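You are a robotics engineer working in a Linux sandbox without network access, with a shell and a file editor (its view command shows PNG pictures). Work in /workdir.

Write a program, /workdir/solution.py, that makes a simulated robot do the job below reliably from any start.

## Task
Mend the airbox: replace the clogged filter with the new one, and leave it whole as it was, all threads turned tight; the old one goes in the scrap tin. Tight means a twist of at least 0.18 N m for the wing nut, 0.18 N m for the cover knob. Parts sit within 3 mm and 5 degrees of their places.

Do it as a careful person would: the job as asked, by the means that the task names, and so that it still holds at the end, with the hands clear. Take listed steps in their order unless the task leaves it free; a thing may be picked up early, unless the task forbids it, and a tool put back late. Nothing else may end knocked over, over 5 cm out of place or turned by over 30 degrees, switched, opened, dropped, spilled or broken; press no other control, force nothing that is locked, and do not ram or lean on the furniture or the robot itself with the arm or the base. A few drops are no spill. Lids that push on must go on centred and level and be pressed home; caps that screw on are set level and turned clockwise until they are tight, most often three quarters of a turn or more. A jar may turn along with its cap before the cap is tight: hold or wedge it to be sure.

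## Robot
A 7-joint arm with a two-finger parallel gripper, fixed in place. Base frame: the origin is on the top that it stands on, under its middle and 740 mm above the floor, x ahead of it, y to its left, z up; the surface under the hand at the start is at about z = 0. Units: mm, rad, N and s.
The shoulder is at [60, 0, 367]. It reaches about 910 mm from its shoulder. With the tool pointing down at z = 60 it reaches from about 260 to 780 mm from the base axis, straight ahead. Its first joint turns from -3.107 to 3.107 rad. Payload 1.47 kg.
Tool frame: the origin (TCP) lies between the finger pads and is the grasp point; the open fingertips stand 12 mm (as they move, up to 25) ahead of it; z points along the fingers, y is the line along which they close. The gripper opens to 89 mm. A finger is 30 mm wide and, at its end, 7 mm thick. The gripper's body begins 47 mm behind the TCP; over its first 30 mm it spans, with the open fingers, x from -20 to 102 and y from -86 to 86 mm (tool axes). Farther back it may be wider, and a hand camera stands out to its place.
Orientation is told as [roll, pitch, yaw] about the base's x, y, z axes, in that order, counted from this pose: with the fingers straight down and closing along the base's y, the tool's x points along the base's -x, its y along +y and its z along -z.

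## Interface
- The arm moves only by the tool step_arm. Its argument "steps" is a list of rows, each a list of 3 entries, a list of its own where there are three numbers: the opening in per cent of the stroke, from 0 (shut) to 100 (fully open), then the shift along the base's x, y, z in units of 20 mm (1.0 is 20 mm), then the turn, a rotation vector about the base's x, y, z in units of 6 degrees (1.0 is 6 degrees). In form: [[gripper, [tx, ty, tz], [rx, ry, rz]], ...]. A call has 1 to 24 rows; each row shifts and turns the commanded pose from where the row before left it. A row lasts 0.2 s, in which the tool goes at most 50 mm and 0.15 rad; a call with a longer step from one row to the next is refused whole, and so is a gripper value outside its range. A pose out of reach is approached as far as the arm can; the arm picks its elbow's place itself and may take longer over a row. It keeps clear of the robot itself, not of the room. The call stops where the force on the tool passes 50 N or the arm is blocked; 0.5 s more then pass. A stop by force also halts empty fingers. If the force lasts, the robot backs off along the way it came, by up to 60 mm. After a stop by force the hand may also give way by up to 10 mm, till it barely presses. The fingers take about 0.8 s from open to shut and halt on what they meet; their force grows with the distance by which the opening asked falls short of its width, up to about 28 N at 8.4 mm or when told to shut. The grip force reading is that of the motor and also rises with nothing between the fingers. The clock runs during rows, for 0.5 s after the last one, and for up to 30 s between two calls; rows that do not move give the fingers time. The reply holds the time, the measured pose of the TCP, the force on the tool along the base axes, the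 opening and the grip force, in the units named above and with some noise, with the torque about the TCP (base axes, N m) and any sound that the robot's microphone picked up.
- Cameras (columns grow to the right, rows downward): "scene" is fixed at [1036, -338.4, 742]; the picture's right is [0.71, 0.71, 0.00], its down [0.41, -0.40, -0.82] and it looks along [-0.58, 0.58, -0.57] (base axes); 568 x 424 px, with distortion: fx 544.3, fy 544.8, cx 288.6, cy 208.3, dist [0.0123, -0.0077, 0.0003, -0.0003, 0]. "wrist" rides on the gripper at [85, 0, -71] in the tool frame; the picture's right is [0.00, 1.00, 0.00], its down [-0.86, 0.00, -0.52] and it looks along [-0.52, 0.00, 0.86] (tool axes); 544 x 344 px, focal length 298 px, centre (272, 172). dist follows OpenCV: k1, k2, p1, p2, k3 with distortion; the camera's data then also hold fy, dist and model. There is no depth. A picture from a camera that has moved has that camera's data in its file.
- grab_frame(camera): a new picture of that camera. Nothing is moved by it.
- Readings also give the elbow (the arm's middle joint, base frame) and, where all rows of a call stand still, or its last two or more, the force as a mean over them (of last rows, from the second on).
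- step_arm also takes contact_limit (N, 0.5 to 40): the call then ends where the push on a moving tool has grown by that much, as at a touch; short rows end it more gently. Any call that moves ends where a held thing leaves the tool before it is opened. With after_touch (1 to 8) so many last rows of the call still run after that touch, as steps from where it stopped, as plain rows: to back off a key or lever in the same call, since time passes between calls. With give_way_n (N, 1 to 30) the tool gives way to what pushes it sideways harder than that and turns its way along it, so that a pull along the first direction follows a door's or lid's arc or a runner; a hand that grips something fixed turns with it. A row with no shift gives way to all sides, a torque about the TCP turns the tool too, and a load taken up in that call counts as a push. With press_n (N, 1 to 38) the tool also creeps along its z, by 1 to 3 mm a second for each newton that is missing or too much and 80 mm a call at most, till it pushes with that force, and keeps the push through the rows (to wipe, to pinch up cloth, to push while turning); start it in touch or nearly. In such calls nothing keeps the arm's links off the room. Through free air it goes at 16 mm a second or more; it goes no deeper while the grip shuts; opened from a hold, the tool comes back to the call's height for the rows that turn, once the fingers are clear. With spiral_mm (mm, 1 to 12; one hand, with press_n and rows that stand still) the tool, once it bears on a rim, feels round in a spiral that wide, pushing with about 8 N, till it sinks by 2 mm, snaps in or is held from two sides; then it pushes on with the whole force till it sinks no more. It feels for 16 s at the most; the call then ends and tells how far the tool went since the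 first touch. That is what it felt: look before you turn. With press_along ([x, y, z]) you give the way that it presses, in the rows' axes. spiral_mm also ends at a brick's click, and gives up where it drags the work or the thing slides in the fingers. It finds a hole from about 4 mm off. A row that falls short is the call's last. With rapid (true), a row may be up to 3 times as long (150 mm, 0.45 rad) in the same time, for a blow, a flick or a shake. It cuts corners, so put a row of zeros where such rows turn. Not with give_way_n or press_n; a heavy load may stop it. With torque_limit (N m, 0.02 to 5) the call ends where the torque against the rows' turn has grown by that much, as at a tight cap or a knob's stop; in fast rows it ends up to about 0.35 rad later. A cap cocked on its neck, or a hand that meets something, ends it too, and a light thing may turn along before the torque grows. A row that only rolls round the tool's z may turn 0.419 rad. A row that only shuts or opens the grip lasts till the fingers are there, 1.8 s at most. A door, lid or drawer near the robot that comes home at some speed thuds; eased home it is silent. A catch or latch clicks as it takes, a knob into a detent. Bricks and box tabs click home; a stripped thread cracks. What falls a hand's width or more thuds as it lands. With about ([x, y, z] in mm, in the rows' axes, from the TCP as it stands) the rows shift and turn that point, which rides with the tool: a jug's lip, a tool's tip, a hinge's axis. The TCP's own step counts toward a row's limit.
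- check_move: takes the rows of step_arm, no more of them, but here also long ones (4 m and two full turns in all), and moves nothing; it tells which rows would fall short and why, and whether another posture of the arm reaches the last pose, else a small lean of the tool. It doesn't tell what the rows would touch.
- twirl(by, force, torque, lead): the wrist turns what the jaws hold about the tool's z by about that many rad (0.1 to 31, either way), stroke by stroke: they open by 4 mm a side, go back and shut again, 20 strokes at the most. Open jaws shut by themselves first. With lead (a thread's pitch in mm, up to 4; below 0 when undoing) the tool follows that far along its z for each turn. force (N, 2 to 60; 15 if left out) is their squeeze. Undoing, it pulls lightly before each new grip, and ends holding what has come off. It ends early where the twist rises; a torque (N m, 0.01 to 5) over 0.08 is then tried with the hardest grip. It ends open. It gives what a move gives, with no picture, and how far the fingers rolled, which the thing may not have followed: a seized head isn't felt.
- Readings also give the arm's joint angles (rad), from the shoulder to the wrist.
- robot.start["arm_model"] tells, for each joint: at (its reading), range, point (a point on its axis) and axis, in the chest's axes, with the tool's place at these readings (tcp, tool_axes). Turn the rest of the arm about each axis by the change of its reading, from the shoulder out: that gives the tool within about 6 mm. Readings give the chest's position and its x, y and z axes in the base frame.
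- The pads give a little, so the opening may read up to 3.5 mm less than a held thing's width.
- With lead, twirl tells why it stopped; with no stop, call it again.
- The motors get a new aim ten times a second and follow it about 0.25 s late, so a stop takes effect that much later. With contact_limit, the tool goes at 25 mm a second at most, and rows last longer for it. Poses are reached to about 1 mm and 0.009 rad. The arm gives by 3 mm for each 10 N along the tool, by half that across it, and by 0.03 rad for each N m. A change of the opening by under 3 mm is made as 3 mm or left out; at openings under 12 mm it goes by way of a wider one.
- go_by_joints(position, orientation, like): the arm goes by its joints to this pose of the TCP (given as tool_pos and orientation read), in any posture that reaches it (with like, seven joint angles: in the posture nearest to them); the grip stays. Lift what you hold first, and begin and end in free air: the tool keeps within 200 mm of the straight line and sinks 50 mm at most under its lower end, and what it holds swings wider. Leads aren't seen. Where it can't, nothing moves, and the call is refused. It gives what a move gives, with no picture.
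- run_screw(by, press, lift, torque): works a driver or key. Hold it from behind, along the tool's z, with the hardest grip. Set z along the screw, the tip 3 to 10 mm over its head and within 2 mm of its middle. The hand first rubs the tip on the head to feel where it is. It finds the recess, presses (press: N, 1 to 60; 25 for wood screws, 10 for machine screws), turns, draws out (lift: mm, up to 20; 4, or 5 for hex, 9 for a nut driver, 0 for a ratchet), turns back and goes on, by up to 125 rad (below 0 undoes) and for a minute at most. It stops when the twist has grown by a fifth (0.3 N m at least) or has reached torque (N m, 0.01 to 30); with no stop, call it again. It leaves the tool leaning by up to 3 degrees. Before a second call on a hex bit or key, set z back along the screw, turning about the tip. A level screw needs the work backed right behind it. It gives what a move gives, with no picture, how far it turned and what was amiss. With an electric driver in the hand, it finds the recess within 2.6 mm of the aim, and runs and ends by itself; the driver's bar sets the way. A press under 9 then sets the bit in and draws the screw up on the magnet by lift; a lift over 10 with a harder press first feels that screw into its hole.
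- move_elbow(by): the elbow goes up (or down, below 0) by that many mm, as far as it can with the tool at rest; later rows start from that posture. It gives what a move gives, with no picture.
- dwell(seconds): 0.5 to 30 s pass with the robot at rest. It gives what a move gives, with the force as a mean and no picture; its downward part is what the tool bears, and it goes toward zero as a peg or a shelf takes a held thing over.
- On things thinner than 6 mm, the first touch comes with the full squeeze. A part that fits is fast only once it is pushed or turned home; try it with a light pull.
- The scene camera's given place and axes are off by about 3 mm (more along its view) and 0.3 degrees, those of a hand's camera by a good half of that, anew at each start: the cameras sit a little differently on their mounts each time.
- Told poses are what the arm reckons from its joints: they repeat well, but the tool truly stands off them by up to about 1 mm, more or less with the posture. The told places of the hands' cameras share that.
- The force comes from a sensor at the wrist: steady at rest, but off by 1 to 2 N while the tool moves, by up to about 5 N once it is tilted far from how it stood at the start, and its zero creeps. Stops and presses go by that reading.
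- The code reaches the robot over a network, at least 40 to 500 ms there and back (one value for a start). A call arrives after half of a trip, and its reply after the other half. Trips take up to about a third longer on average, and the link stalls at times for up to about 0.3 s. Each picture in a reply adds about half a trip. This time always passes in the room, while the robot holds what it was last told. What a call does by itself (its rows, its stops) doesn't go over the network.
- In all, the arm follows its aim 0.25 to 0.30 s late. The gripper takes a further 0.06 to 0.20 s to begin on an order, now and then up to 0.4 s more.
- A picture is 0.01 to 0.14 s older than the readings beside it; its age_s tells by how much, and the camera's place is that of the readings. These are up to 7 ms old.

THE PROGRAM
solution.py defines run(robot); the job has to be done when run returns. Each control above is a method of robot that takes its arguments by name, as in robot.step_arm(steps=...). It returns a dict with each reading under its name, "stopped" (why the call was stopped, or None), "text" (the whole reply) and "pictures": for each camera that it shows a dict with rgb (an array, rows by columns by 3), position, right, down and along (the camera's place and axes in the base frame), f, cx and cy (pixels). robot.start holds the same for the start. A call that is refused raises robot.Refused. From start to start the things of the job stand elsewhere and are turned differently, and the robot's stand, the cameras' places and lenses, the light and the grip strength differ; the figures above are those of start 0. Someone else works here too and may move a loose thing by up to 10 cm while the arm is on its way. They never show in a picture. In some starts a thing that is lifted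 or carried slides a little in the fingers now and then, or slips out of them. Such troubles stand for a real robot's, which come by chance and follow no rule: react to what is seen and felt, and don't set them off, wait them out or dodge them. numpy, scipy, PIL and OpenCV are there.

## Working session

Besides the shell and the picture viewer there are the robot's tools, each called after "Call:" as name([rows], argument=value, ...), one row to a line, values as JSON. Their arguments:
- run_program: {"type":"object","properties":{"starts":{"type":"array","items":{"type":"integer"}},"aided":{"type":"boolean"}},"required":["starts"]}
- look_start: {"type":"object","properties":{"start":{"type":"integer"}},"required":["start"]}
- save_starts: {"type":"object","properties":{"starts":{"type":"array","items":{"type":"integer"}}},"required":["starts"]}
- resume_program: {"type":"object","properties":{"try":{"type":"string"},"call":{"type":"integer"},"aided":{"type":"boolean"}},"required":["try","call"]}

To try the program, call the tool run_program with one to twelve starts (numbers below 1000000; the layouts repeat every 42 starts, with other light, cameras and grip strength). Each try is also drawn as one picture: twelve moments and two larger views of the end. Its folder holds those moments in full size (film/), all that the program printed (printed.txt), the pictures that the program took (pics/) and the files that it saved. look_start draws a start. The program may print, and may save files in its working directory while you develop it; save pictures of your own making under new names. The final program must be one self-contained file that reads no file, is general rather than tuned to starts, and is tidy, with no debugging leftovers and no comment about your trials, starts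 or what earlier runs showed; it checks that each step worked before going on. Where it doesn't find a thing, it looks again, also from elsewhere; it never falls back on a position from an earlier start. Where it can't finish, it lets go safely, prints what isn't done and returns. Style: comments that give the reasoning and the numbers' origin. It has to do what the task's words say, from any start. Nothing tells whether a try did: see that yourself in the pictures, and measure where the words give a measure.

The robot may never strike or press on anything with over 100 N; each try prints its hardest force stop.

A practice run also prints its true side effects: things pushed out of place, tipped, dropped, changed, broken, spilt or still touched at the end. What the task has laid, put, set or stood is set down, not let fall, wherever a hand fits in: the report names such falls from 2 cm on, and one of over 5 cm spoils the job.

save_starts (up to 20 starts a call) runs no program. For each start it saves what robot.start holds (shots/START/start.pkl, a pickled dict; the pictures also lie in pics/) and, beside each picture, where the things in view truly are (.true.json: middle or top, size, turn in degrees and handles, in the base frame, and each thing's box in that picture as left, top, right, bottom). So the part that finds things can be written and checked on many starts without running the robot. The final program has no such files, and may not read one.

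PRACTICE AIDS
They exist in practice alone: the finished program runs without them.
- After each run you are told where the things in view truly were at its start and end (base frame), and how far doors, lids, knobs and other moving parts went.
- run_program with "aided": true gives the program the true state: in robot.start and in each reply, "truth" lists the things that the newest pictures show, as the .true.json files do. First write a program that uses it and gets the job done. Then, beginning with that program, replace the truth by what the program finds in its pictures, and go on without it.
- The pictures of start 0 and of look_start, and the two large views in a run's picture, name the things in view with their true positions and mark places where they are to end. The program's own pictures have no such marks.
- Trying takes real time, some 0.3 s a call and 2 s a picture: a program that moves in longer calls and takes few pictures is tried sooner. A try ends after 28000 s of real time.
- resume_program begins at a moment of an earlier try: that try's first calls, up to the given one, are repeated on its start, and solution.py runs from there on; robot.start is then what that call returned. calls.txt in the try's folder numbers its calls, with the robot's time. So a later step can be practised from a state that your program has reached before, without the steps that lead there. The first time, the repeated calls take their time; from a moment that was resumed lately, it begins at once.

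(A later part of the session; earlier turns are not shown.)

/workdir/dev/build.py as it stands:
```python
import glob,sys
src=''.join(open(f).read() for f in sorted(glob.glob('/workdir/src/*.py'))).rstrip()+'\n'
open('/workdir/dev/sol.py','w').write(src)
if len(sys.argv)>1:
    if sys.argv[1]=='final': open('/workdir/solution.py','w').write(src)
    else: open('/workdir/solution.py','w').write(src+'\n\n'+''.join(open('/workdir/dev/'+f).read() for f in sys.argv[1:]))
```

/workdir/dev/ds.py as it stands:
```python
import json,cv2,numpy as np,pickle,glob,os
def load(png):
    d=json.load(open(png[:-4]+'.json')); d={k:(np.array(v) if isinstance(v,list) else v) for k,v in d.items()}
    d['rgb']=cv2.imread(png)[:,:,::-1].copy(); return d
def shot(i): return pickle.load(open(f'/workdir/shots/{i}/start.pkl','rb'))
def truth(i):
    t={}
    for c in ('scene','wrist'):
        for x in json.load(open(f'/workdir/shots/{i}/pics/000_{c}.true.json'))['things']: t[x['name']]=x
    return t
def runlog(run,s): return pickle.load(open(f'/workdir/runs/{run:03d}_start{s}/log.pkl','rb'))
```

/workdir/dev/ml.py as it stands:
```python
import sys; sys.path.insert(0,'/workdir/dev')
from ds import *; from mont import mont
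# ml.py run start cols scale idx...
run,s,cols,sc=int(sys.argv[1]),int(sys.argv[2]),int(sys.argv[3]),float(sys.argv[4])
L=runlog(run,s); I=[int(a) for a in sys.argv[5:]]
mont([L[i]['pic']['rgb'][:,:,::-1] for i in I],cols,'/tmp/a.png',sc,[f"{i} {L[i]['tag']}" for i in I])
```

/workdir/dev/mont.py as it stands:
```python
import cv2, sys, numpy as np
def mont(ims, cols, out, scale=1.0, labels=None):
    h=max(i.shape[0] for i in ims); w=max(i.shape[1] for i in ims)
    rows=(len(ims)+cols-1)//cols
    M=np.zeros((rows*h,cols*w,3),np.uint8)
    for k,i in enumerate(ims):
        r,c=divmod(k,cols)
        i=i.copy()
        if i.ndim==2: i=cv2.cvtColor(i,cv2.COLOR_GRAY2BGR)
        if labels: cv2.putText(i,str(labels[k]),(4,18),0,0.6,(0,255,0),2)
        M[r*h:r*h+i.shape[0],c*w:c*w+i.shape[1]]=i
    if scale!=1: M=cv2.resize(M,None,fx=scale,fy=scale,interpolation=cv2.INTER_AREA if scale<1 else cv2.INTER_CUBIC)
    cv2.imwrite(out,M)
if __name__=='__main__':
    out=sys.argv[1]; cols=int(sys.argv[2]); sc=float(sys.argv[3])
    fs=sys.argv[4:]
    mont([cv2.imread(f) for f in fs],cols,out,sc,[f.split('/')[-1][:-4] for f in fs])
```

```bash
cd /workdir && sed -n 250,500p src/60_job.py
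```

```text
        if part in FILTERS and lean.normal[2] < 0.5:
            # Its two faces are alike.
            faces, grips = [lean, Lean(lean.top - part.height * lean.normal, -lean.normal)], grips + STEEP_GRIPS
        ignore, plans = [part.name] + ["airbox"] * (gap(lean.top, self.axis) < 80), []
        for (top, normal), grip in product(faces, grips):
            azimuth = math.atan2(normal[1], normal[0])
            tilt = Rotation.from_rotvec(math.acos(normal[2]) * at(unit(azimuth + PI / 2), 0))
            for level in grip.poses(top[:2], top[2] + part.hold - part.height, azimuth):
                roll, pitch, yaw = (tilt * level.turn).as_euler("xyz")
                pose = Pose(top + tilt.apply(level.tcp - top), level.yaw + wrap(yaw - level.yaw), pitch)
                if abs(roll) < 0.08:
                    high = pose.at_height(carrying_height(part))
                    way = [pose, pose._replace(tcp=pose.tcp + 32 * normal), high, high._replace(pitch=0)]
                    plans.append((self.room.merit_along(way, part.opening, ignore) - abs(pitch), pose, grip, normal))
        return max(plans, key=lambda plan: plan[0])[1:]

    def slide_on(self, pose):
        """Carry the held part over the stud, and lower it until the hand is at a pose."""
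        arm, (part, _), rest = self.arm, self.arm.held, pose.tcp[2]
        # A hand that stops lower than this has the part past all snags, though it may have slid in the fingers.
        home = rest + min(part.snag - 1.5, 12)
        self.lift()
        if not arm.sagging:
            self.carry(pose)
        if arm.sagging:
            raise Setback(f"the {part.name} has slid in the fingers, and would not go on straight")
        for spirals in (1, 1, 0):
            if not arm.feel(rest + 5, step=3):
                arm.feel(rest - 4, step=1.5, limit=3)
            if arm.tcp[2] > home and spirals:
                arm.spiral()
            if arm.tcp[2] < home:
                return
        raise Setback(f"the {part.name} does not go on")

    # ---- threads

    def unscrew(self, part):
        """Turn a part off its thread, stroke by stroke; ends with it held."""
        arm, stroke = self.arm, STROKE_ANGLE[part]
        poses = UPRIGHT.poses(self.axis, part.seat + part.hold, *((self.wings_on_stud(), PI) if part is NUT else ()))
        pose = min(poses, key=lambda p: abs(yaw_for(self.axis, p.yaw) - stroke / 2))
        self.grasp(part, pose)
        for n in range(round(12 * 2 * PI / stroke)):
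            arm.roll(stroke)
            # A light pull tells whether the thread still holds.
            if not arm.feel(arm.pose.tcp[2] + 9, step=1.5, limit=7):
                return
            self.regrip(part, pose, min(part.seat + (n + 1) * stroke * LEAD, THREAD_START[part]))
        raise Trouble(f"the {part.name} does not come off")

    def regrip(self, part, pose, underside):
        """Let go, turn back to the start of a stroke, and close again where the part has got to."""
        arm = self.arm
        arm.open_to(part.opening)
        arm.roll(pose.yaw - arm.pose.yaw)
        arm.move(pose.at_height(underside + part.hold))
        arm.open_to(0)

    def screw_on(self, part, pose):
        """Turn the held part from the start of its thread until it is tight; returns the turns that took."""
        arm, stroke = self.arm, STROKE_ANGLE[part]
        for n in range(round(12 * 2 * PI / stroke)):
            end = pose.yaw - stroke
            while arm.pose.yaw > end + 0.02:
                if arm.roll(end - arm.pose.yaw, torque_limit=0.22) and self.tighten():
                    return (n * stroke + pose.yaw - arm.pose.yaw) / (2 * PI)
            self.regrip(part, pose, max(THREAD_START[part] - (n + 1) * stroke * LEAD, part.seat))
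        raise Trouble(f"the {part.name} does not get tight")

    def tighten(self):
        """After a stop by torque, go on in steps of about 0.06 N m; True once two readings show it tight."""
        readings = []
        for _ in range(14):
            self.arm.roll(-0.05)
            readings.append(self.arm.reading["wrist_torque"][2])
            if sum(torque > TIGHT for torque in readings) == 2:
                return True
            if len(readings) > 5 and max(readings[-3:]) < 0.1:
                break
        return False

    # ---- the parts on the stud

    def pick_up(self, part):
        """Take one of the stack's parts from the bench or from the stud."""
        if part in self.loose:
            xy = self.sight(part)
            across = (math.radians(np.argmax(wing_scores(self.look_at(xy), xy, 0))), PI) if part is NUT else ()
            self.grasp(part, self.best_pose(UPRIGHT.poses(xy, part.hold, *across), part.opening, [part.name]))
        elif part in THREAD_START:
            self.unscrew(part)
        else:
            # The seal sits between the nut's wings, so the fingers go either side of those.
            across = (self.wings_on_stud(), PI) if part is SEAL else ()
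            poses = UPRIGHT.poses(self.axis, part.seat + part.hold, *across)
            self.grasp(part, self.best_pose(poses, part.opening, AIRBOX))

    def take_off(self, part):
        if part in self.loose:
            self.sight(part)
        else:
            self.pick_up(part)
            self.park()

    def put_on(self, part):
        # Only a grip taken on the bench tells, by the hand's height, whether the part is home.
        if part not in self.loose:
            self.take_off(part)
        self.pick_up(part)
        z = THREAD_START.get(part, part.seat) + part.hold
        if part in THREAD_START:
            pose = Pose(at(self.axis, z), yaw_for(self.axis, -STROKE_ANGLE[part] / 2))
        else:
            poses = UPRIGHT.poses(self.axis, z, *((self.wings, PI) if part is SEAL else ()))
            pose = self.best_pose(poses, part.opening, AIRBOX)
        self.slide_on(pose)
        # The threads' pitch is 1 mm, and the parts draw up about 1 mm before they reach their seats.
        short = part in THREAD_START and THREAD_START[part] - part.seat - self.screw_on(part, pose) > 3
        self.release(part)
        self.leave_on_airbox(part)
        if short:
            raise Setback(f"the {part.name} binds before it is home")
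        if part is NUT:
            self.wings = self.wings_on_stud()

    # ---- the filters

    def pick_up_filter(self, part, xy, floor, ignore):
        """Take a filter with a grip that also suits the place where it is to go; returns the pose there."""
        source = (self.sight(part), 0, [part.name]) if part in self.loose else (self.axis, part.seat, AIRBOX)
        top = carrying_height(part)

        def options(grip, xy, floor, ignore):
            return [(min(self.room.merit(p, part.opening, ignore) for p in (pose, pose.at_height(top))), pose)
                    for pose in grip.poses(xy, floor + part.hold, period=0.3)]

        # The tighter end decides; then come more room at both ends, and little turning.
        plans = [(min(m, n) + 0.05 * (m + n) - 2 * abs(a.yaw - b.yaw), grip, a, b)
                 for grip in WALL_GRIPS
                 for (m, a), (n, b) in product(options(grip, *source), options(grip, xy, floor, ignore))]
        for _, grip, a, b in sorted(plans, key=lambda plan: -plan[0])[:200]:
            if easy_way(a, b, top):
                self.grasp(part, a, grip)
                return b
        raise Trouble(f"no way is found to carry the {part.name}")

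    def scrap(self, part):
        if part in self.loose:
            # It may have fallen into the tin; if it leans there, it hides the tin until it is taken out.
            self.sight(part)
            if self.in_tin(part):
                return
        tin = self.room.blocks["tin"] = self.search_tin(self.viewpoints(self.room.blocks["tin"].xy))
        pose = self.pick_up_filter(part, tin.xy, TIN_FLOOR, ["tin"])
        # Set 5 mm off the middle, so that the outer finger has room inside the tin.
        pose = pose._replace(tcp=pose.tcp - at(5 * self.arm.held[1].side * unit(pose.yaw + PI / 2), 0))
        self.carry(pose)
        # On the tin's rim it would land 24 mm early.
        self.set_down(pose, early=17)
        self.leave_on_bench(part, tin.xy)
        if not self.in_tin(part):
            raise Setback(f"the {part.name} is not in the tin")

    def in_tin(self, part):
        """Does a filter stand on the tin's floor, with the rim all round it?"""
        place = self.room.blocks[part.name].xy
        view, plan = self.look_at(place), Plan(place, 130, 1.5)
        xy, score = plan.best(part_scores(view, plan, part, TIN_FLOOR))
        fit, tin = find_tin([view], Plan(place, 180, 2), empty=False)
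        return score > 0.2 and fit > 0.4 and tin.distance(xy) < 5 - part.radius

    def fit(self, part):
        if part not in self.loose:
            self.pick_up_filter(part, self.spots[part], 0, [part.name])
            self.park()
        self.slide_on(self.pick_up_filter(part, self.axis, part.seat, AIRBOX))
        self.release(part)
        self.leave_on_airbox(part)

    # ---- the whole

    def steps(self):
        return ([(f"take off the {part.name}", self.take_off, part) for part in STACK]
                + [("put the clogged filter in the tin", self.scrap, OLD_FILTER), ("fit the new filter", self.fit, NEW_FILTER)]
                + [(f"put on the {part.name}", self.put_on, part) for part in reversed(STACK)])

    def prepare(self):
        self.survey()
        self.spots = {NEW_FILTER: self.room.blocks[NEW_FILTER.name].xy, **self.room.share_out(PARKING_ORDERS)}

    def attempt(self, step, part):
        """Do a step; after a setback, begin it again from wherever the part has got to."""
        for tries_left in reversed(range(TRIES)):
            try:
                if self.arm.held:
                    self.park()
                return step(part)
            except Setback as setback:
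                if not tries_left:
                    raise
                print(f"Trying again with the {part.name}: {setback}.")
                if isinstance(setback, Slipped):
                    self.after_slip(part)
                if isinstance(setback, Slipped) or tries_left < TRIES - 1:
                    self.fallen.add(part)

    def after_slip(self, part):
        """A part that slips out with its hole over the stud falls onto it; all else has to be looked for."""
        place = self.arm.tcp[:2]
        self.arm.open_to(part.opening)
        if part not in FILTERS and gap(place, self.axis) < 10:
            self.leave_on_airbox(part)
        else:
            self.leave_on_bench(part, place)

    def withdraw(self):
        """Set down whatever is still held, and take the hand clear."""
        arm = self.arm
        if arm.held:
            with suppress(Setback, Trouble):
                self.park()
        if arm.held:
            part, _ = arm.held
            with suppress(Slipped):
                arm.feel(part.hold)
            self.release(part)
        arm.move(arm.pose.at_height(max(arm.pose.tcp[2], ABOVE_ALL)))


def run(robot):
    job = Job(robot)
    to_do = job.steps()
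    try:
        job.prepare()
        while to_do:
            job.attempt(*to_do[0][1:])
            to_do.pop(0)
        print("The airbox is mended, and the clogged filter is in the tin.")
    except (Setback, Trouble, robot.Refused) as trouble:
        print(f"Giving up: {trouble}. Not done: {', '.join(name for name, _, _ in to_do)}.")
    with suppress(Setback, Trouble, robot.Refused):
        job.withdraw()
```

```bash
cd /workdir && cat dev/lg.py | head -50; python3 dev/lg.py 044 18 88 150 | cut -c1-260 | tail -75; cat runs/044_start18/printed.txt
```

```text
import sys,re
# lg.py run start a b : compact log of calls a..b  (-q joints, -o orientation, -s skip calls)
run,s,a,b=sys.argv[1:5]; on=False
for l in open(f'/workdir/runs/{int(run):03d}_start{s}/log.txt').read().split('\n'):
    m=re.match(r'\s+#(\d+)',l)
    if m:
        on=int(a)<=int(m[1])<=int(b)
        if '-s' in sys.argv: continue
    if not on or not re.match(r'\s*(#|>|PIC|=|PRINT|DROP)',l): continue
    if '-q' not in sys.argv: l=re.sub(r' q:\[[^]]*\]','',l)
    l=re.sub(r' (posit|orien|like)=\[[^]]*\],?|(orient|like)=\[[^]]*\],?','',l); l=re.sub(r'positi=\[[^]]*\],?','',l)
    if '-t' not in sys.argv: l=re.sub(r' T:\[[^,]*,[^,]*,([^]]*)\]',r' T\1',l)
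    l=re.sub(r' mF:\[[^]]*\]| g:[\d.]+','',l) if '-t' not in sys.argv else l
    l=l.replace('-0.0,','0,').replace('[0.0,','[0,').replace(',0.0,',',0,').replace(',-0.0]',',0]').replace(',0.0]',',0]').replace(' step','').replace(' d[0,0,0]','').replace(' r[0,0,0]','')
    l=re.sub(r'o:\[[^,]*,[^,]*,([^]]*)\]',r'o:\1',l) if '-o' not in sys.argv else l
    print(l.strip()[:300])
#88 157 n7 g60 d[31.3,177.3,0]  p:[322.7,-353.7,225.0] o:1.983 F:[0.4,-0.6,-0.2] T0.0 w:53.6 heard:thud
> take_off cover knob #91
>> sight cover knob #91
>>> stand_up cover knob #91
#92 163 n2 g60 d[0,0,75.0]  p:[321.9,-354.5,299.7] o:1.983 F:[0,-0.4,0.2] T0.0 w:53.6
#93 165 n6 g60 r[0,0,-2.13]  p:[321.9,-354.4,299.9] o:-0.152 F:[-0.1,-0.4,-0.2] T0.0 w:53.6
#94 167 go_b   p:[321.9,-354.3,299.8] o:-0.147 F:[0.1,-0.6,-0.1] T0.0 w:53.6
#95 169 n4 g60 d[-31.0,-176.6,0.2] r[0,0,-0.23]  p:[291.7,-530.9,300.1] o:-0.377 F:[-0.1,-0.4,-0.2] T0.0 w:53.6
#96 171 n1 g60  p:[290.7,-531.7,300.1] o:-0.377 F:[0,-0.4,0.2] T0.01 w:53.6
#97 172 n1 g60  p:[290.9,-531.6,300.0] o:-0.377 T0.0 w:53.6
PIC 11 sight/stand_up/search_fallen/search_cover/look_round new filter:[186, -423, 23]y39t0 airbox cover:[290, -530, 117]y-90t0
#99 174 n5 g60 r[0,0,1.57]  p:[290.3,-531.3,300.1] o:1.194 F:[0,-0.5,0] T0.01 w:53.6
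#100 175 n1 g60  p:[290.4,-531.3,300.2] o:1.19 T0.01 w:53.6
PIC 12 sight/stand_up/search_fallen/search_cover/look_round new filter:[186, -423, 23]y39t0 airbox cover:[290, -530, 117]y-90t0
#102 178 n5 g60 r[0,0,1.57]  p:[291.1,-531.1,299.5] o:2.77 F:[0.1,-0.3,-0.3] T0.0 w:53.6
#103 179 n1 g60  p:[291.0,-531.2,299.8] o:2.765 T0.0 w:53.6
PIC 13 sight/stand_up/search_fallen/search_cover/look_round new filter:[186, -423, 23]y39t0 airbox cover:[290, -530, 117]y-90t0 cover knob:[215, -53, 10]y19t180
#105 181 n5 g60 r[0,0,1.57]  p:[290.4,-531.3,300.3] o:-1.949 F:[0.1,-0.6,-0.5] T0.01 w:53.6
#106 182 n1 g60  p:[290.2,-531.1,300.2] o:-1.951 T0.0 w:53.6
PIC 14 sight/stand_up/search_fallen/search_cover/look_round new filter:[186, -423, 23]y39t0 airbox cover:[290, -530, 117]y-90t0
#108 184 n3 g60 d[17.5,75.0,-60.0] r[0,0,0.11]  p:[307.3,-456.2,240.4] o:-1.836 F:[0,-0.5,-0.3] T0.01 w:53.6
#109 186 go_b   p:[307.1,-456.1,240.1] o:-1.836 F:[0,-0.2,-0.5] T0.0 w:53.6
#110 187 n1 g100  p:[306.9,-456.5,240.3] o:-1.836 T0.01 w:88.3
#111 188 n1 g100  p:[306.9,-456.5,240.3] o:-1.836 T0.0 w:88.3
PIC 15 sight/stand_up/search_fallen/viewpoints/look_at new filter:[186, -423, 23]y39t0 airbox cover:[290, -530, 117]y-90t0
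= part_scores ('cover knob', 0.02, [449.0, -444.0])
#113 190 n2 g100 d[0,0,59.9]  p:[306.6,-456.1,299.7] o:-1.836 F:[0,-0.6,-0.4] T-0.01 w:88.3
#114 192 n2 g100 d[-11.4,-48.3,0.1] r[0,0,-0.08]  p:[295.9,-504.8,300.1] o:-1.918 F:[0.6,-0.4,-0.3] T0.0 w:88.3
#115 192 n1 g100  p:[296.2,-504.4,300.4] o:-1.918 F:[0.5,-0.1,-0.3] T0.0 w:88.3
#116 194 n1 g100  p:[296.2,-504.5,300.4] o:-1.918 T0.0 w:88.3
PIC 16 sight/stand_up/search_fallen/viewpoints/look_round new filter:[186, -423, 23]y39t0 airbox cover:[290, -530, 117]y-90t0
#118 196 n5 g100 r[0,0,-1.57]  p:[295.7,-504.5,300.5] o:2.789 F:[-0.2,-0.4,-0.1] T0.01 w:88.3
#119 197 n1 g100  p:[295.5,-504.5,300.4] o:2.792 T0.01 w:88.3
PIC 17 sight/stand_up/search_fallen/viewpoints/look_round new filter:[186, -423, 23]y39t0 airbox cover:[290, -530, 117]y-90t0 cover knob:[215, -53, 10]y19t180
#121 199 n5 g100 r[0,0,-1.57]  p:[295.4,-504.5,300.1] o:1.218 F:[-0.1,-0.3,0] T0.0 w:88.3
#122 200 n1 g100  p:[295.5,-504.5,300.1] o:1.22 T0.01 w:88.3
PIC 18 sight/stand_up/search_fallen/viewpoints/look_round new filter:[186, -423, 23]y39t0 airbox cover:[290, -530, 117]y-90t0
#124 202 n5 g100 r[0,0,-1.57]  p:[295.4,-504.7,300.3] o:-0.354 F:[0.1,-0.5,-0.3] T0.0 w:88.3
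#125 203 n1 g100  p:[295.6,-504.6,300.1] o:-0.351 T0.01 w:88.3
PIC 19 sight/stand_up/search_fallen/viewpoints/look_round new filter:[186, -423, 23]y39t0 airbox cover:[290, -530, 117]y-90t0
= part_scores ('cover knob', 0.01, [245.0, -425.0])
= part_scores ('cover knob', 0.02, [353.0, -491.0])
= part_scores ('cover knob', 0.05, [459.0, -419.0])
= part_scores ('cover knob', 0.05, [461.0, -421.0])
#127 207 n4 g100 d[143.1,-23.7,-0.1] r[0,0,0.19]  p:[439.0,-528.4,300.6] o:-0.163 F:[-0.2,-0.7,-0.4] T0.01 w:88.3
#128 208 go_b   p:[439.0,-528.1,300.5] o:-0.164 F:[0.2,-0.2,-0.1] T0.0 w:88.3
#129 209 n1 g100 d[0,0,-0.5]  p:[438.8,-528.2,300.1] o:-0.164 F:[0.1,-0.5,-0.1] T0.01 w:88.3
#130 210 n1 g100  p:[438.8,-528.2,300.2] o:-0.164 T0.01 w:88.3
PIC 20 sight/stand_up/search_fallen/viewpoints/look_round new filter:[186, -423, 23]y39t0 airbox cover:[290, -530, 117]y-90t0
#132 213 n5 g100 r[0,0,1.57]  p:[438.9,-528.3,299.5] o:1.414 F:[0.2,-0.3,-0.6] T0.01 w:88.3
#133 214 n1 g100  p:[439.2,-528.0,300.0] o:1.41 T0.01 w:88.3
PIC 21 sight/stand_up/search_fallen/viewpoints/look_round new filter:[186, -423, 23]y39t0 airbox cover:[290, -530, 117]y-90t0
#135 216 n5 g100 r[0,0,1.57]  p:[439.4,-527.9,299.2] o:2.981 F:[0.2,0,-0.4] T0.0 w:88.3
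#136 217 n1 g100  p:[438.7,-528.5,300.1] o:2.976 T0.01 w:88.3
PIC 22 sight/stand_up/search_fallen/viewpoints/look_round new filter:[186, -423, 23]y39t0 airbox cover:[290, -530, 117]y-90t0 cover knob:[215, -53, 10]y19t180
#138 219 n5 g100 r[0,0,1.57]  p:[439.1,-528.3,299.6] o:-1.731 F:[0.2,-0.4,-0.3] T0.01 w:88.3
#139 220 n1 g100  p:[438.9,-528.6,299.8] o:-1.737 T0.01 w:88.3
PIC 23 sight/stand_up/search_fallen/viewpoints/look_round new filter:[186, -423, 23]y39t0 airbox cover:[290, -530, 117]y-90t0
= part_scores ('cover knob', 0.08, [454.0, -420.0])
= part_scores ('cover knob', 0.04, [526.0, -590.0])
= part_scores ('cover knob', 0.0, [270.0, -447.0])
= part_scores ('cover knob', 0.06, [348.0, -468.0])
>>>> look_closely #140
#141 225 n8 g100 d[194.9,283.2,0] r[0,0,0.19]  p:[618.3,-270.1,296.8] o:-1.616 F:[-41.2,-17.7,3.0] T-1.32 w:85.2
#142 226 n2 g100  p:[618.8,-268.3,296.4] o:-1.627 T-1.36 w:85.2
PRINT Trying again with the cover knob: the hand has met something.
> take_off cover knob #142
>> sight cover knob #142
>>> stand_up cover knob #142
#143 228 n4 g100 d[0,0,3.6] r[0,0.06,0]  p:[618.2,-268.4,301.3] o:-1.632 F:[-0.5,-1.2,0.5] T0.03 w:88.7 stops so far:1,the hardest at 51 N stopped in row 4:the force on the tool passed its limit at 51 N (the readings are from after the stop); the commanded pos
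PRINT lost 0 the arm was stopped: stopped in row 4: the force on the tool passed its limit at 51 N (the readings are from after the stop); the commanded pose is now the measured one
cover knob: the hand has met something. #142
lost 0 the arm was stopped: stopped in row 4: the force on the tool passed its limit at 51 N (the #143
```

```bash
cd /workdir && cat dev/x_drop6.py dev/x_log.py dev/x_trace.py dev/t_room.py dev/t_spots.py
```

```text
# ======== development: how far does the knob roll when it is let fall on its way?
import random
traced(Job,'turn_over','look_closely')
_lie=lie_of
def lie_of(views,part,xy,floor):
    r=_lie(views,part,xy,floor); t=[x for x in LOG[-1]['truth'] if x['name']==TN[part.name]]
    say('LIE',part.name,xy.round().tolist(),floor,'->',r and (r.xy.round().tolist(),round(math.degrees(r.tilt)),round(math.degrees(r.azimuth))),'true',t and (t[0]['centre'],t[0]['tilt']),f'#{NCALL[0]}'); return r
TRIES=3
def _run(robot):
    job=Job(robot); job.prepare(); arm=job.arm; random.seed(int(job.axis.sum()*1e5))
    w=job.spots[KNOB]-job.axis; dirs=[math.atan2(w[1],w[0])]
    def drop(part):
        job.pick_up(part); job.carry(Pose(at(job.axis,0),yaw_for(job.axis,0)))
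        a=random.choice(dirs); r=random.uniform(25,240); goal=arm.pose._replace(tcp=arm.pose.tcp+at(180*unit(a),0))
        rows=[[0 if 30*(i+2)<r else 60,(at(30*unit(a),0)/20).tolist(),[0,0,0]] for i in range(6)]+[[60,[0,0,0],[0,0,0]]]
        arm.held=None; arm.grip=60; arm.call('step_arm',steps=rows); arm.adopt(); job.leave_on_bench(part,job.axis+min(r,180)*unit(a)); job.fallen.add(part)
        robot.dwell(seconds=3); NCALL[0]+=1
        t=[x for c in ('scene','wrist') for x in snap(job,'slip',c,False)['truth'] if x['name']=='cover knob']
        if not t:
            n=len(LOG); job.look_round(within_reach(job.axis,600),400); t=[x for e in LOG[n:] for x in e['truth'] if x['name']=='cover knob']
        say('ROLL',*job.axis.round(),round(a,2),round(r),*(t[0]['centre']+[t[0]['tilt']] if t else ['unseen']),f'#{NCALL[0]}')
    try:
        for k in range(6):
            job.attempt(drop,KNOB); job.attempt(job.take_off,KNOB)
            if KNOB not in job.loose: break
    except (Setback,Trouble) as e: print('lost',k,e)
# ======== development logger
import pickle,traceback,functools
LOG=[]; TXT=open('log.txt','w'); DEPTH=[0]
def say(*a): TXT.write(' '.join(map(str,a))+'\n'); TXT.flush()
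def short(r):
    skip=('clock','elbow','chest position','chest axes','joints allow','contact_force' if 'mean force' in r else 'zzz')
    t=' | '.join(l for l in r['text'].split('\n') if not l.startswith(skip))
    for a,b in (('contact_force','F'),('wrist_torque','T'),('orientation','o'),('tool_pos','p'),('mean force','mF'),('grip_force','g'),('width','w'),('joint angles','q'),(', ',','),(': ',':'),(' | ',' ')): t=t.replace(a,b)
    return t.replace("the force on the tool changed by as much as was asked; the commanded pose now lies on the row's line,as far along as the tool got",'TOUCH')
NCALL=[0]
_call=Arm.call
def _logged(self,control,**k):
    st=_call(self,control,**k); NCALL[0]+=1
    rows=k.get('steps'); d=''
    if rows: d=f"n{len(rows)} g{rows[0][0]:.0f} d{np.round(20*np.sum([r[1] for r in rows],0),1).tolist()} r{np.round(np.radians(6*np.sum([r[2] for r in rows],0)),2).tolist()}".replace(' ','',0).replace(', ',',')
    say(f"  #{NCALL[0]} {self.reading['clock']:.0f}",control[:4],d,','.join(f'{a[:6]}={b}' for a,b in k.items() if a!='steps'),short(self.reading))
    return st
Arm.call=_logged
def snap(job,tag,cam='wrist',rest=True):
    arm=job.arm
    if rest: arm.rest(1)
    r=arm.robot.grab_frame(camera=cam); NCALL[0]+=1
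    e=dict(tag=tag,pic=r['pictures'][cam],tcp=arm.tcp,axes=arm.axes,width=arm.width,truth=r.get('truth',[]),clock=arm.reading['clock'],call=NCALL[0],cam=cam)
    LOG.append(e); return e
def traced(cls,*names):
    for n in names:
        def deco(f,n=n):
            @functools.wraps(f)
            def g(self,*a,**k):
                say('>'*(DEPTH[0]+1),n,*[x.name for x in a if isinstance(x,Part)],f'#{NCALL[0]}'); DEPTH[0]+=1
                try: return f(self,*a,**k)
                finally: DEPTH[0]-=1
            return g
        setattr(cls,n,deco(getattr(cls,n)))
# ======== development: log pictures (and truth when aided), without using it
TN={'cover knob':'cover knob','cover':'airbox cover','seal':'stud seal','wing nut':'wing nut','filter lid':'filter lid','new filter':'new filter','clogged filter':'clogged filter'}
STK=[]
_look=Scout.look
LAST=[{}]
def _l(self):
    v=_look(self); NCALL[0]+=1; arm=self.arm; tag='/'.join(f.name for f in traceback.extract_stack()[-7:-1] if f.name not in('g','_logged','attempt','run','_run'))
    e=dict(tag=tag,pic=v.picture,tcp=arm.tcp,axes=arm.axes,width=arm.width,truth=LAST[0].get('truth',[]),clock=arm.reading['clock'],call=NCALL[0],cam='wrist',mount=self.mount,wood=self.wood,axis=self.axis)
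    LOG.append(e); say('   PIC',len(LOG)-1,tag,*[f"{x['name']}:{np.round(x['centre']).astype(int).tolist()}y{x['yaw']:.0f}t{x['tilt']}" for x in e['truth'] if x['name'] in TN.values()]); return v
Scout.look=_l
def spy(name,fmt):
    f=globals()[name]
    def g(*a,**k):
        r=f(*a,**k); say('   =',name,fmt(r,*a)); return r
    globals()[name]=g
spy('calibrate',lambda r,*a:r and (np.round(r[0],1).tolist(),np.round(r[1],3).tolist()))
spy('find_tin',lambda r,*a:(round(r[0],2),r[1].xy.tolist()))
spy('part_scores',lambda r,v,plan,P,*a:(P.name,round(float(r.max()),2),plan.best(r)[0].round().tolist()))
spy('airbox_scores',lambda r,v,plan:(round(float(r.max()),2),plan.best(r)[0].round().tolist()))
spy('wing_scores',lambda r,*a:(round(float(r.max()),2),int(np.argmax(r))))
spy('lean_of',lambda r,v,P,*a:(P.name,round(float(r[0]),2),r[1].top.round().tolist(),r[1].normal.round(2).tolist()))
traced(Job,'lay_flat','stand_up','close_on','survey','take_off','park','pick_up','put_on','scrap','fit','slide_on','screw_on','unscrew','tighten','set_down','sight','after_slip','withdraw')
_run=run; _print=print
def print(*a):
    say("PRINT",*a)
    if "let fall" not in a[0]: _print(*[str(x).replace("Trying again with the ","")[:90] for x in a],f"#{NCALL[0]}")
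def run(robot):
    gf=robot.grab_frame
    def g2(**k):
        LAST[0]=gf(**k); return LAST[0]
    robot.grab_frame=g2
    try: _run(robot)
    except Exception as ex: say(traceback.format_exc()); _print('CRASH',repr(ex),[f.name for f in traceback.extract_tb(ex.__traceback__) if f.name!='g'][2:],'#',NCALL[0])
    pickle.dump(LOG,open('log.pkl','wb'))
_as=Job.after_slip
def _after(self,part):
    arm=self.arm; p=arm.tcp; heard=arm.reading['text'].count('thud')
    _as(self,part); arm.robot.dwell(seconds=2); NCALL[0]+=1
    e=snap(self,'slip','scene',False); e2=snap(self,'slip','wrist',False)
    t=[x for x in e['truth']+e2['truth'] if x['name']==TN[part.name]]
    say('DROP',part.name,'hand',p.round().tolist(),'fall',round(p[2]-part.hold),'r',round(gap(p,self.axis)),'->',*([np.round(t[0]['centre']).tolist(),'tilt',t[0]['tilt'],'moved',round(gap(p,t[0]['centre']))] if t else ['unseen']),f'#{NCALL[0]}')
Job.after_slip=_after
_tv=Scout.travel
def _travel(self,pose,z=TRAVEL_Z):
    _tv(self,pose,z)
    if self.arm.pose.tcp[2]>z+10: say('HIGH',[f.name for f in traceback.extract_stack()[-5:-1] if f.name!='g'],pose.tcp.round().tolist(),f'#{NCALL[0]}')
Scout.travel=_travel
import pickle,sys,glob,re,time,cv2,numpy as np
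import sol; from sol import *
import os
def rooms():
    if os.path.exists('/tmp/rooms.pkl'): D=pickle.load(open('/tmp/rooms.pkl','rb'))
    else:
        D={}
        for f in sorted(glob.glob('/workdir/runs/0[2-9]*_start*/log.pkl'),reverse=True):
            s=int(re.search(r'start(\d+)',f)[1])%42
            if s in D or int(f.split('/')[3][:3])<24: continue
            try:
                L=pickle.load(open(f,'rb'))
                hi=[e for e in L if 'survey/look_round' in e['tag'] and e['tcp'][2]>350][-4:]; e=[e for e in L if e.get('axis') is not None][-1]
                tr={x['name']:x for k in L[:12] for x in k['truth']}; tr['air scrap'],tr['new filter'],hi[3]
                D[s]=(hi,e['mount'],e['wood'],e['axis'],tr)
            except Exception as ex: pass
        pickle.dump(D,open('/tmp/rooms.pkl','wb'))
    for s,(hi,mount,wood,axis,tr) in sorted(D.items()):
        views=[View(e['pic'],mount,(e['tcp'],e['axes'],e['width']),wood) for e in hi]; t=tr['air scrap']
        yield s,Room(axis,views,{'airbox':Block(axis,78,169),'stud':Block(axis,20,188),'tin':Block(np.array(t['top'][:2]),0,28,(75,75),np.radians(t['yaw'])),'new filter':Block(np.array(tr['new filter']['centre'][:2]),58,46)})
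def draw(room,extra=()):
    P=room.plan.points(0); im=np.full(P.shape[:2]+(3,),200,np.uint8)
    im[room.unknown["low"][0]<0]=130; im[room.unknown["tall"][0]<0]=70
    for n,b in room.blocks.items(): im[b.distance(P)<2]={'cover knob':(0,0,0),'seal':(0,0,255),'wing nut':(0,200,255),'airbox':(255,0,0),'new filter':(0,120,255),'cover':(120,0,120)}.get(n,(60,120,60))
    px=lambda p:tuple(np.round((p[:2]-room.plan.centre)/4+room.plan.n).astype(int).tolist())
    for a,b in extra: cv2.line(im,px(a),px(b),(255,0,255),2)
    return im[::-1].copy()
from t_room import *
from mont import mont
ims=[];lab=[]
for s,room in rooms():
    room.blocks['stud']=Block(room.axis,5,188)
    sp=room.share_out(PARKING_ORDERS)
    for p,xy in sp.items(): room.place(p,xy)
    ims.append(draw(room,[(room.axis,sp[KNOB])])); lab.append(s)
mont(ims,6,'/tmp/a.png',1,lab)
```

```bash
cd /workdir && ls runs/044_start18/ runs/044_start18/film | head -40; OMP_NUM_THREADS=1 python3 dev/build.py; cd dev && OMP_NUM_THREADS=1 python3 t_spots.py
```

```text
runs/044_start18/:
calls.txt
film
film.png
log.pkl
log.txt
pics
printed.txt
solution.py

runs/044_start18/film:
00_0s.png
01_19s.png
02_40s.png
03_51s.png
04_68s.png
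05_88s.png
06_109s.png
07_129s.png
08_154s.png
09_171s.png
10_202s.png
11_228s.png
```

View /tmp/a.png

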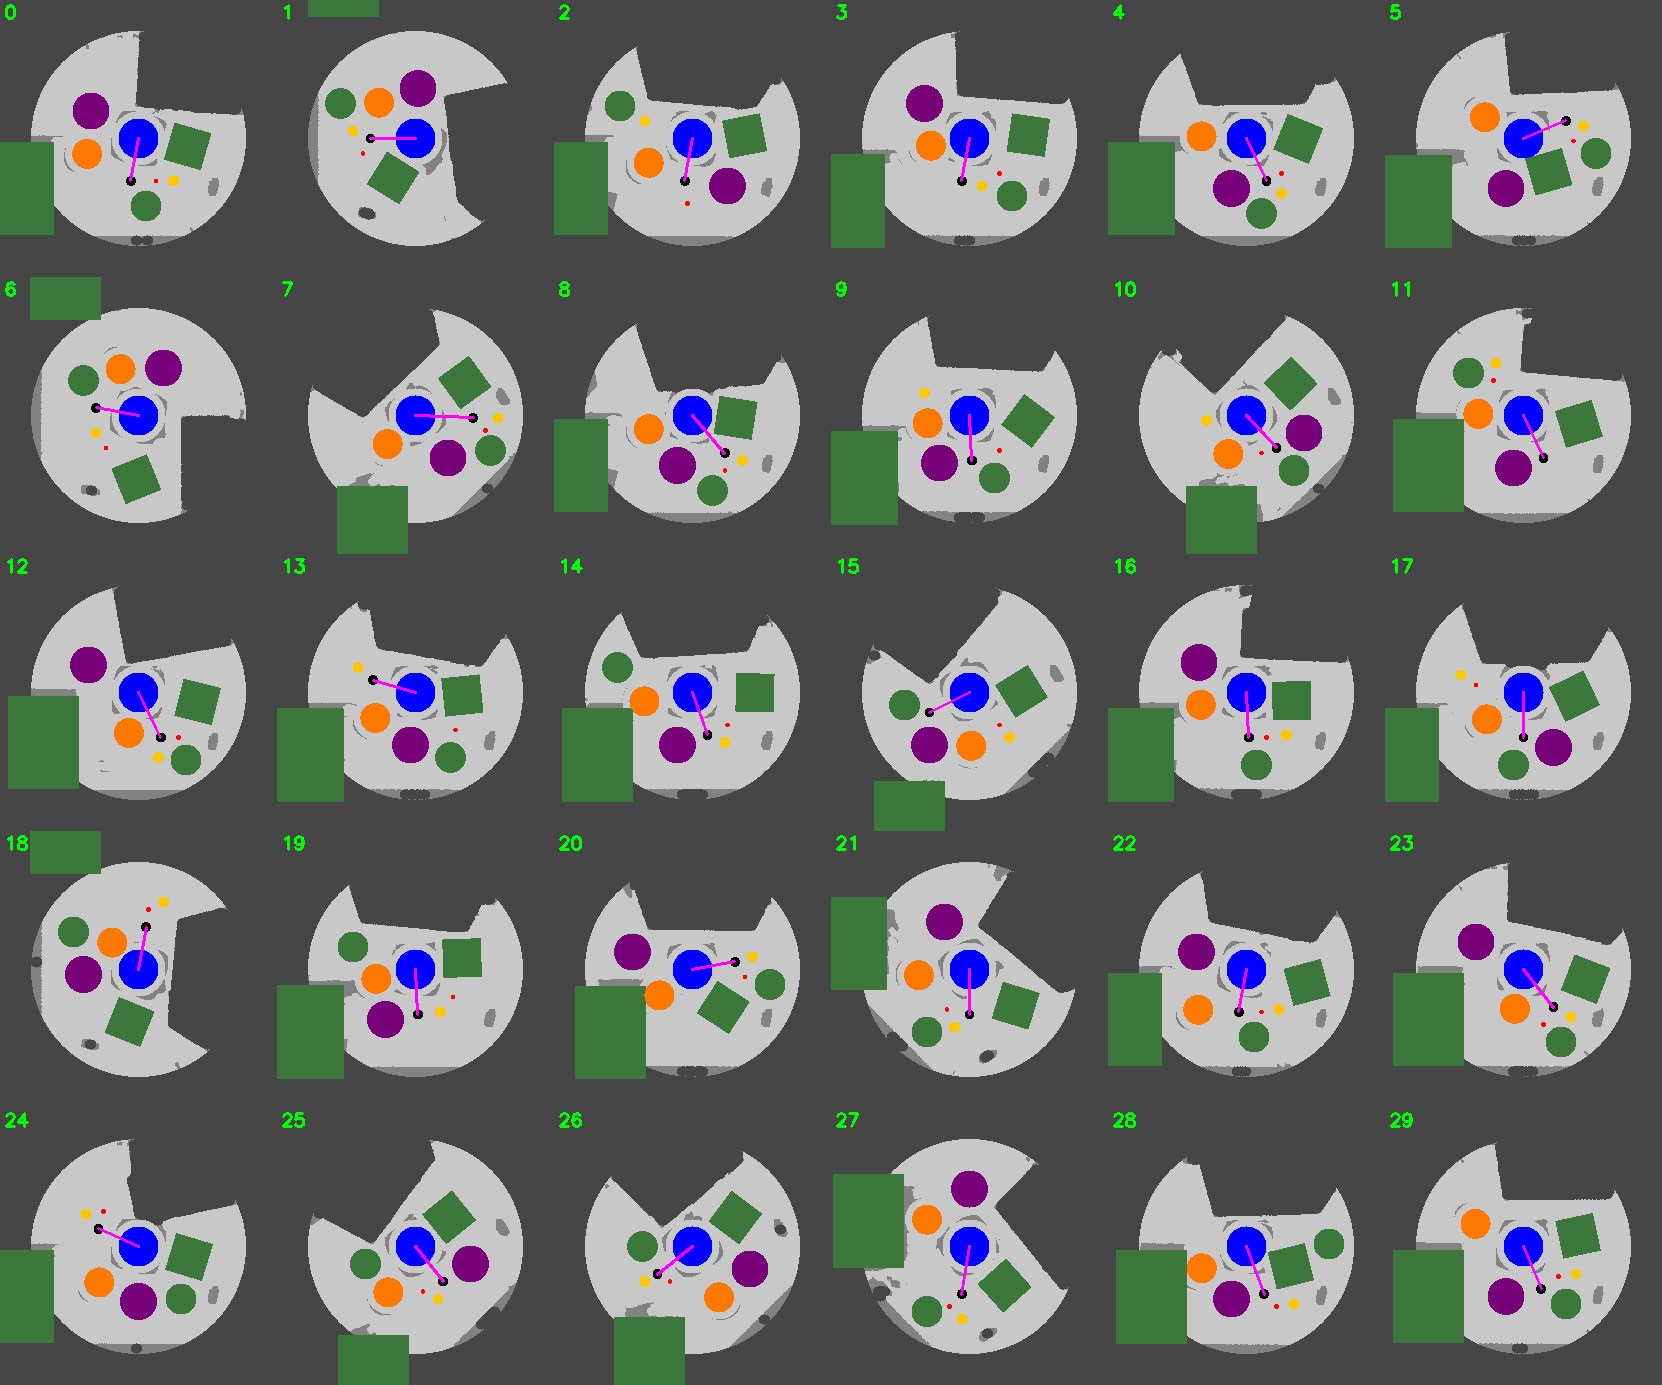

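View /workdir/runs/044_start18/film/11_228s.png

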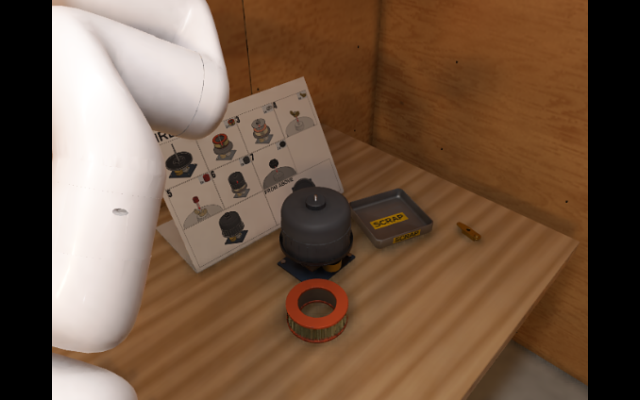

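```bash
cd /workdir && python3 dev/ml.py 044 18 2 1 20 21 22 23
```

```text
(no output)
```

View /tmp/a.png

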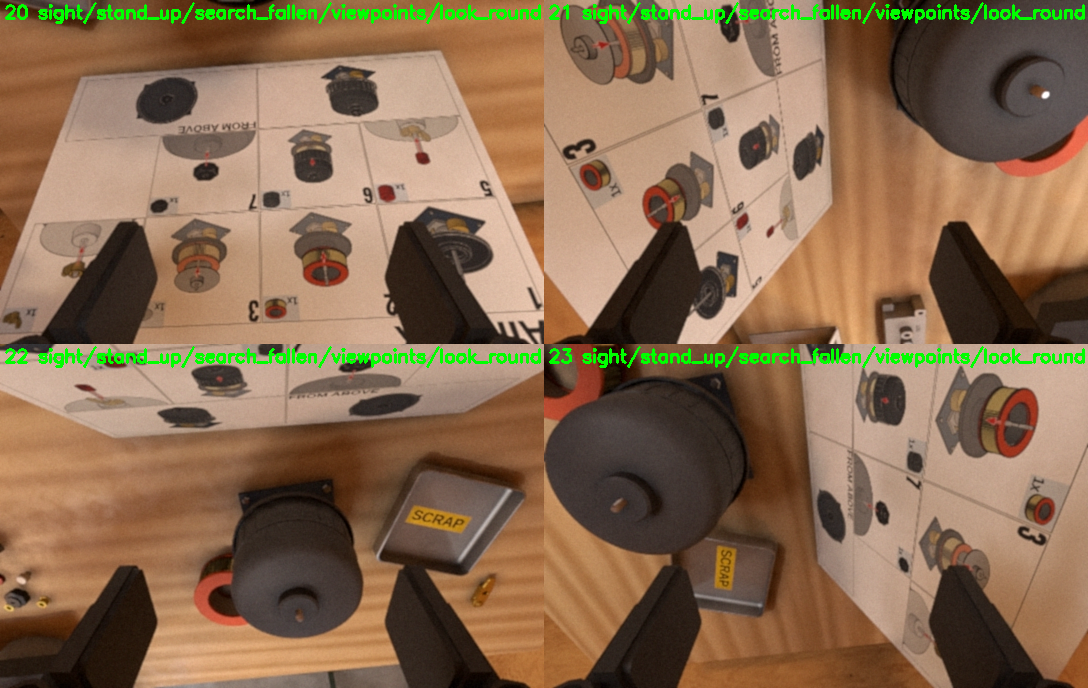

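```bash
cd /workdir && for a in "2 676 800" "17 132 250" "10 628 740"; do set -- $a; echo == $1; python3 dev/lg.py 044 $1 $2 $3 -o | grep -B2 -A1 "TOUCH" | cut -c1-200; done; cat runs/044_start5/printed.txt; grep "^ROLL\|^LIE" runs/044_start5/log.txt | tail -4
```

```text
== 2
#681 931 n1 g67  p:[374.6,165.3,239.8] o:[-0.002,0,0.001] T0.01 w:60.1
#682 937 n24 g67 d[0,0,-119.3] contac=4 p:[375.1,165.0,119.2] o:[-0.002,0,0] F:[-0.3,-0.7,0] T0.02 w:60.1
#683 940 n13 g67 d[0,0,-64.6] contac=4 p:[375.1,164.8,65.8] o:[-0.002,0,0] F:[0,-0.3,0.3] T0.02 w:60.1 stopped in row 13:TOUCH
#684 942 n6 g67 d[0,0,174.2]  p:[374.7,164.8,239.2] o:[0,-0.002,0.001] F:[-0.1,-0.6,0.1] T0.02 w:60.1
--
#727 984 n1 g67  p:[377.5,159.7,239.6] o:[0.002,-0.004,0.82] T0.02 w:60.1
#728 990 n24 g67 d[0,0,-119.3] contac=4 p:[377.3,160.1,119.8] o:[0.002,-0.002,0.82] F:[-0.5,-0.7,0.4] T0.02 w:60.1
#729 993 n13 g67 d[0,0,-64.6] contac=4 p:[378.5,160.1,66.8] o:[0.002,-0.002,0.82] F:[-0.3,-0.3,1.5] T0.02 w:60.1 stopped in row 13:TOUCH
#730 995 n6 g67 d[0,0,173.2]  p:[377.5,159.6,240.1] o:[0,-0.004,0.82] F:[-0.2,-0.5,-0.1] T0.02 w:60.1
--
#775 1037 n1 g67  p:[381.2,165.1,240.2] o:[0.005,-0.351,-0.527] T0.04 w:60.1
#776 1043 n24 g67 d[0,0,-117.0] contac=4 p:[380.6,164.7,122.4] o:[0.005,-0.352,-0.527] F:[0,-0.8,0.2] T0.05 w:60.1
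#777 1046 n13 g67 d[0,0,-63.4] contac=4 p:[381.0,165.3,70.8] o:[0.004,-0.351,-0.527] F:[-0.7,-0.5,0.9] T0.02 w:60.1 stopped in row 12:TOUCH
#778 1048 n6 g67 d[0,0,169.2]  p:[380.5,164.7,239.7] o:[-0.001,-0.351,-0.524] F:[-0.1,-1.0,-0.2] T0.04 w:60.1
== 17
#136 192 n1 g67  p:[378.8,235.0,240.2] o:[-0.004,-0.002,1.051] T-0.01 w:59.8
#137 197 n24 g67 d[0,0,-119.4] contac=4 p:[378.5,234.9,120.0] o:[-0.004,0,1.051] F:[0,0.1,-0.5] T-0.01 w:59.8
#138 200 n13 g67 d[0,0,-64.7] contac=4 p:[379.0,235.5,70.2] o:[-0.003,-0.005,1.051] F:[-1.3,-0.7,0.1] T0.01 w:59.8 stopped in row 12:TOUCH
#139 202 n6 g67 d[0,0,169.8]  p:[377.5,234.9,239.9] o:[-0.004,-0.002,1.051] F:[-0.4,-0.1,-0.6] T0.0 w:59.8
--
#183 246 n1 g67  p:[374.2,239.5,239.6] o:[0,-0.002,0.299] T-0.01 w:59.8
#184 251 n24 g67 d[0,0,-119.3] contac=4 p:[374.1,239.6,119.6] o:[0,-0.002,0.299] F:[0,0.2,0.1] T0.0 w:59.8
#185 254 n13 g67 d[0,0,-64.6] contac=4 p:[373.9,239.1,71.5] o:[0.002,-0.004,0.299] F:[-0.5,-0.2,0.3] T0.0 w:59.8 stopped in row 11:TOUCH
#186 256 n6 g67 d[0,0,168.5]  p:[373.5,239.1,240.5] o:[0,-0.004,0.3] F:[0,0,0] T-0.01 w:59.8
--
#229 299 n1 g67  p:[382.2,240.9,239.5] o:[-0.005,0.344,2.611] T0.0 w:59.8
#230 304 n24 g67 d[0,0,-116.9] contac=4 p:[382.4,241.2,122.3] o:[-0.005,0.344,2.611] F:[-1.7,-0.6,0.6] T0.01 w:59.5
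#231 306 n13 g67 d[0,0,-63.3] contac=4 p:[382.8,240.6,90.4] o:[-0.005,0.344,2.611] F:[-2.5,-0.8,1.6] T0.04 w:59.8 stopped in row 9:TOUCH
#232 308 n5 g67 d[0,0,149.6]  p:[381.9,240.8,239.1] o:[-0.002,0.344,2.614] F:[-0.5,-0.1,-0.1] T0.01 w:59.8
== 10
#633 975 n1 g67  p:[32.3,417.7,239.7] o:[0.002,0.002,1.293] T0.01 w:59.7
#634 980 n24 g67 d[0,0,-119.3] contac=4 p:[32.2,417.4,120.0] o:[0.002,0.002,1.293] F:[0.3,0,0.2] T0.02 w:59.7
#635 984 n13 g67 d[0,0,-64.6] contac=4 p:[32.3,417.6,74.8] o:[0.002,-0.002,1.293] F:[0.3,-0.2,0.6] T0.02 w:59.7 stopped in row 11:TOUCH
#636 986 n6 g67 d[0,0,165.2]  p:[32.1,416.4,240.1] o:[0.004,0,1.293] F:[0.8,0.5,0.3] T0.02 w:59.7
--
#677 1030 n1 g67  p:[32.0,424.3,240.3] o:[-0.002,-0.352,0.349] T0.03 w:59.7
#678 1036 n24 g67 d[0,0,-117.1] contac=4 p:[32.7,424.0,122.1] o:[-0.003,-0.352,0.349] F:[0.8,0,-0.3] T0.04 w:59.7
#679 1039 n13 g67 d[0,0,-63.4] contac=4 p:[31.6,423.7,86.5] o:[-0.001,-0.354,0.35] F:[0.7,-1.1,1.4] T0.04 w:59.7 stopped in row 9:TOUCH
#680 1041 n6 g67 d[0,0,153.5]  p:[32.3,424.0,240.6] o:[-0.002,-0.353,0.349] F:[0.6,0.6,-0.2] T-0.01 w:59.7
--
#721 1087 n6 g100 d[0,0,-0.1] r[-0.24,-0.66,0]  p:[29.4,426.7,240.6] o:[-0.007,0.7,2.789] F:[1.3,-0.4,-0.2] T0.02 w:88.5
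#722 1088 n1 g67  p:[29.3,427.0,240.7] o:[-0.005,0.702,2.789] T0.0 w:59.7
#723 1093 n24 g67 d[0,0,-116.9] contac=4 p:[29.8,426.4,161.1] o:[-0.007,0.702,2.789] F:[1.1,-0.6,-0.1] T0.04 w:59.7 stopped in row 18:TOUCH
#724 1094 n3 g67 d[0,0,78.9]  p:[29.4,426.8,240.6] o:[-0.007,0.7,2.789] F:[1.2,-0.1,0.2] T-0.01 w:59.7
cover knob: something is in the hand's way. #124
cover knob: something is in the hand's way. #157
lost 0 the fallen cover knob was missed #193
ROLL 429.0 292.0 0.39 153 418.0 444.0 10.0 180 #90
LIE cover knob [415.0, 447.0] 0 -> ([417.0, 447.0], 180, 0) true ([418.0, 444.0, 10.0], 180) #116
LIE cover knob [417.0, 446.0] 0 -> ([416.0, 447.0], 180, 0) true ([418.0, 444.0, 10.0], 180) #149
LIE cover knob [417.0, 446.0] 0 -> ([417.0, 447.0], 180, 0) true ([418.0, 444.0, 10.0], 180) #182
```

```bash
cd /workdir && ls runs/044_start17/film runs/044_start2/film runs/044_start10/film; python3 - <<'E'
import cv2,glob
fs=sorted(glob.glob('runs/044_start17/film/*.png'))[-6:]
import numpy as np
ims=[cv2.imread(f) for f in fs]
cv2.imwrite('/tmp/a.png',np.vstack([np.hstack(ims[:3]),np.hstack(ims[3:])]))
E
```

```text
runs/044_start10/film:
00_0s.png
01_39s.png
02_89s.png
03_128s.png
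04_192s.png
05_269s.png
06_413s.png
07_571s.png
08_693s.png
09_812s.png
10_985s.png
11_1094s.png

runs/044_start17/film:
00_0s.png
01_17s.png
02_44s.png
03_61s.png
04_84s.png
05_103s.png
06_128s.png
07_145s.png
08_180s.png
09_213s.png
10_268s.png
11_308s.png

runs/044_start2/film:
00_0s.png
01_47s.png
02_83s.png
03_135s.png
04_205s.png
05_285s.png
06_402s.png
07_531s.png
08_627s.png
09_774s.png
10_874s.png
11_1048s.png
```

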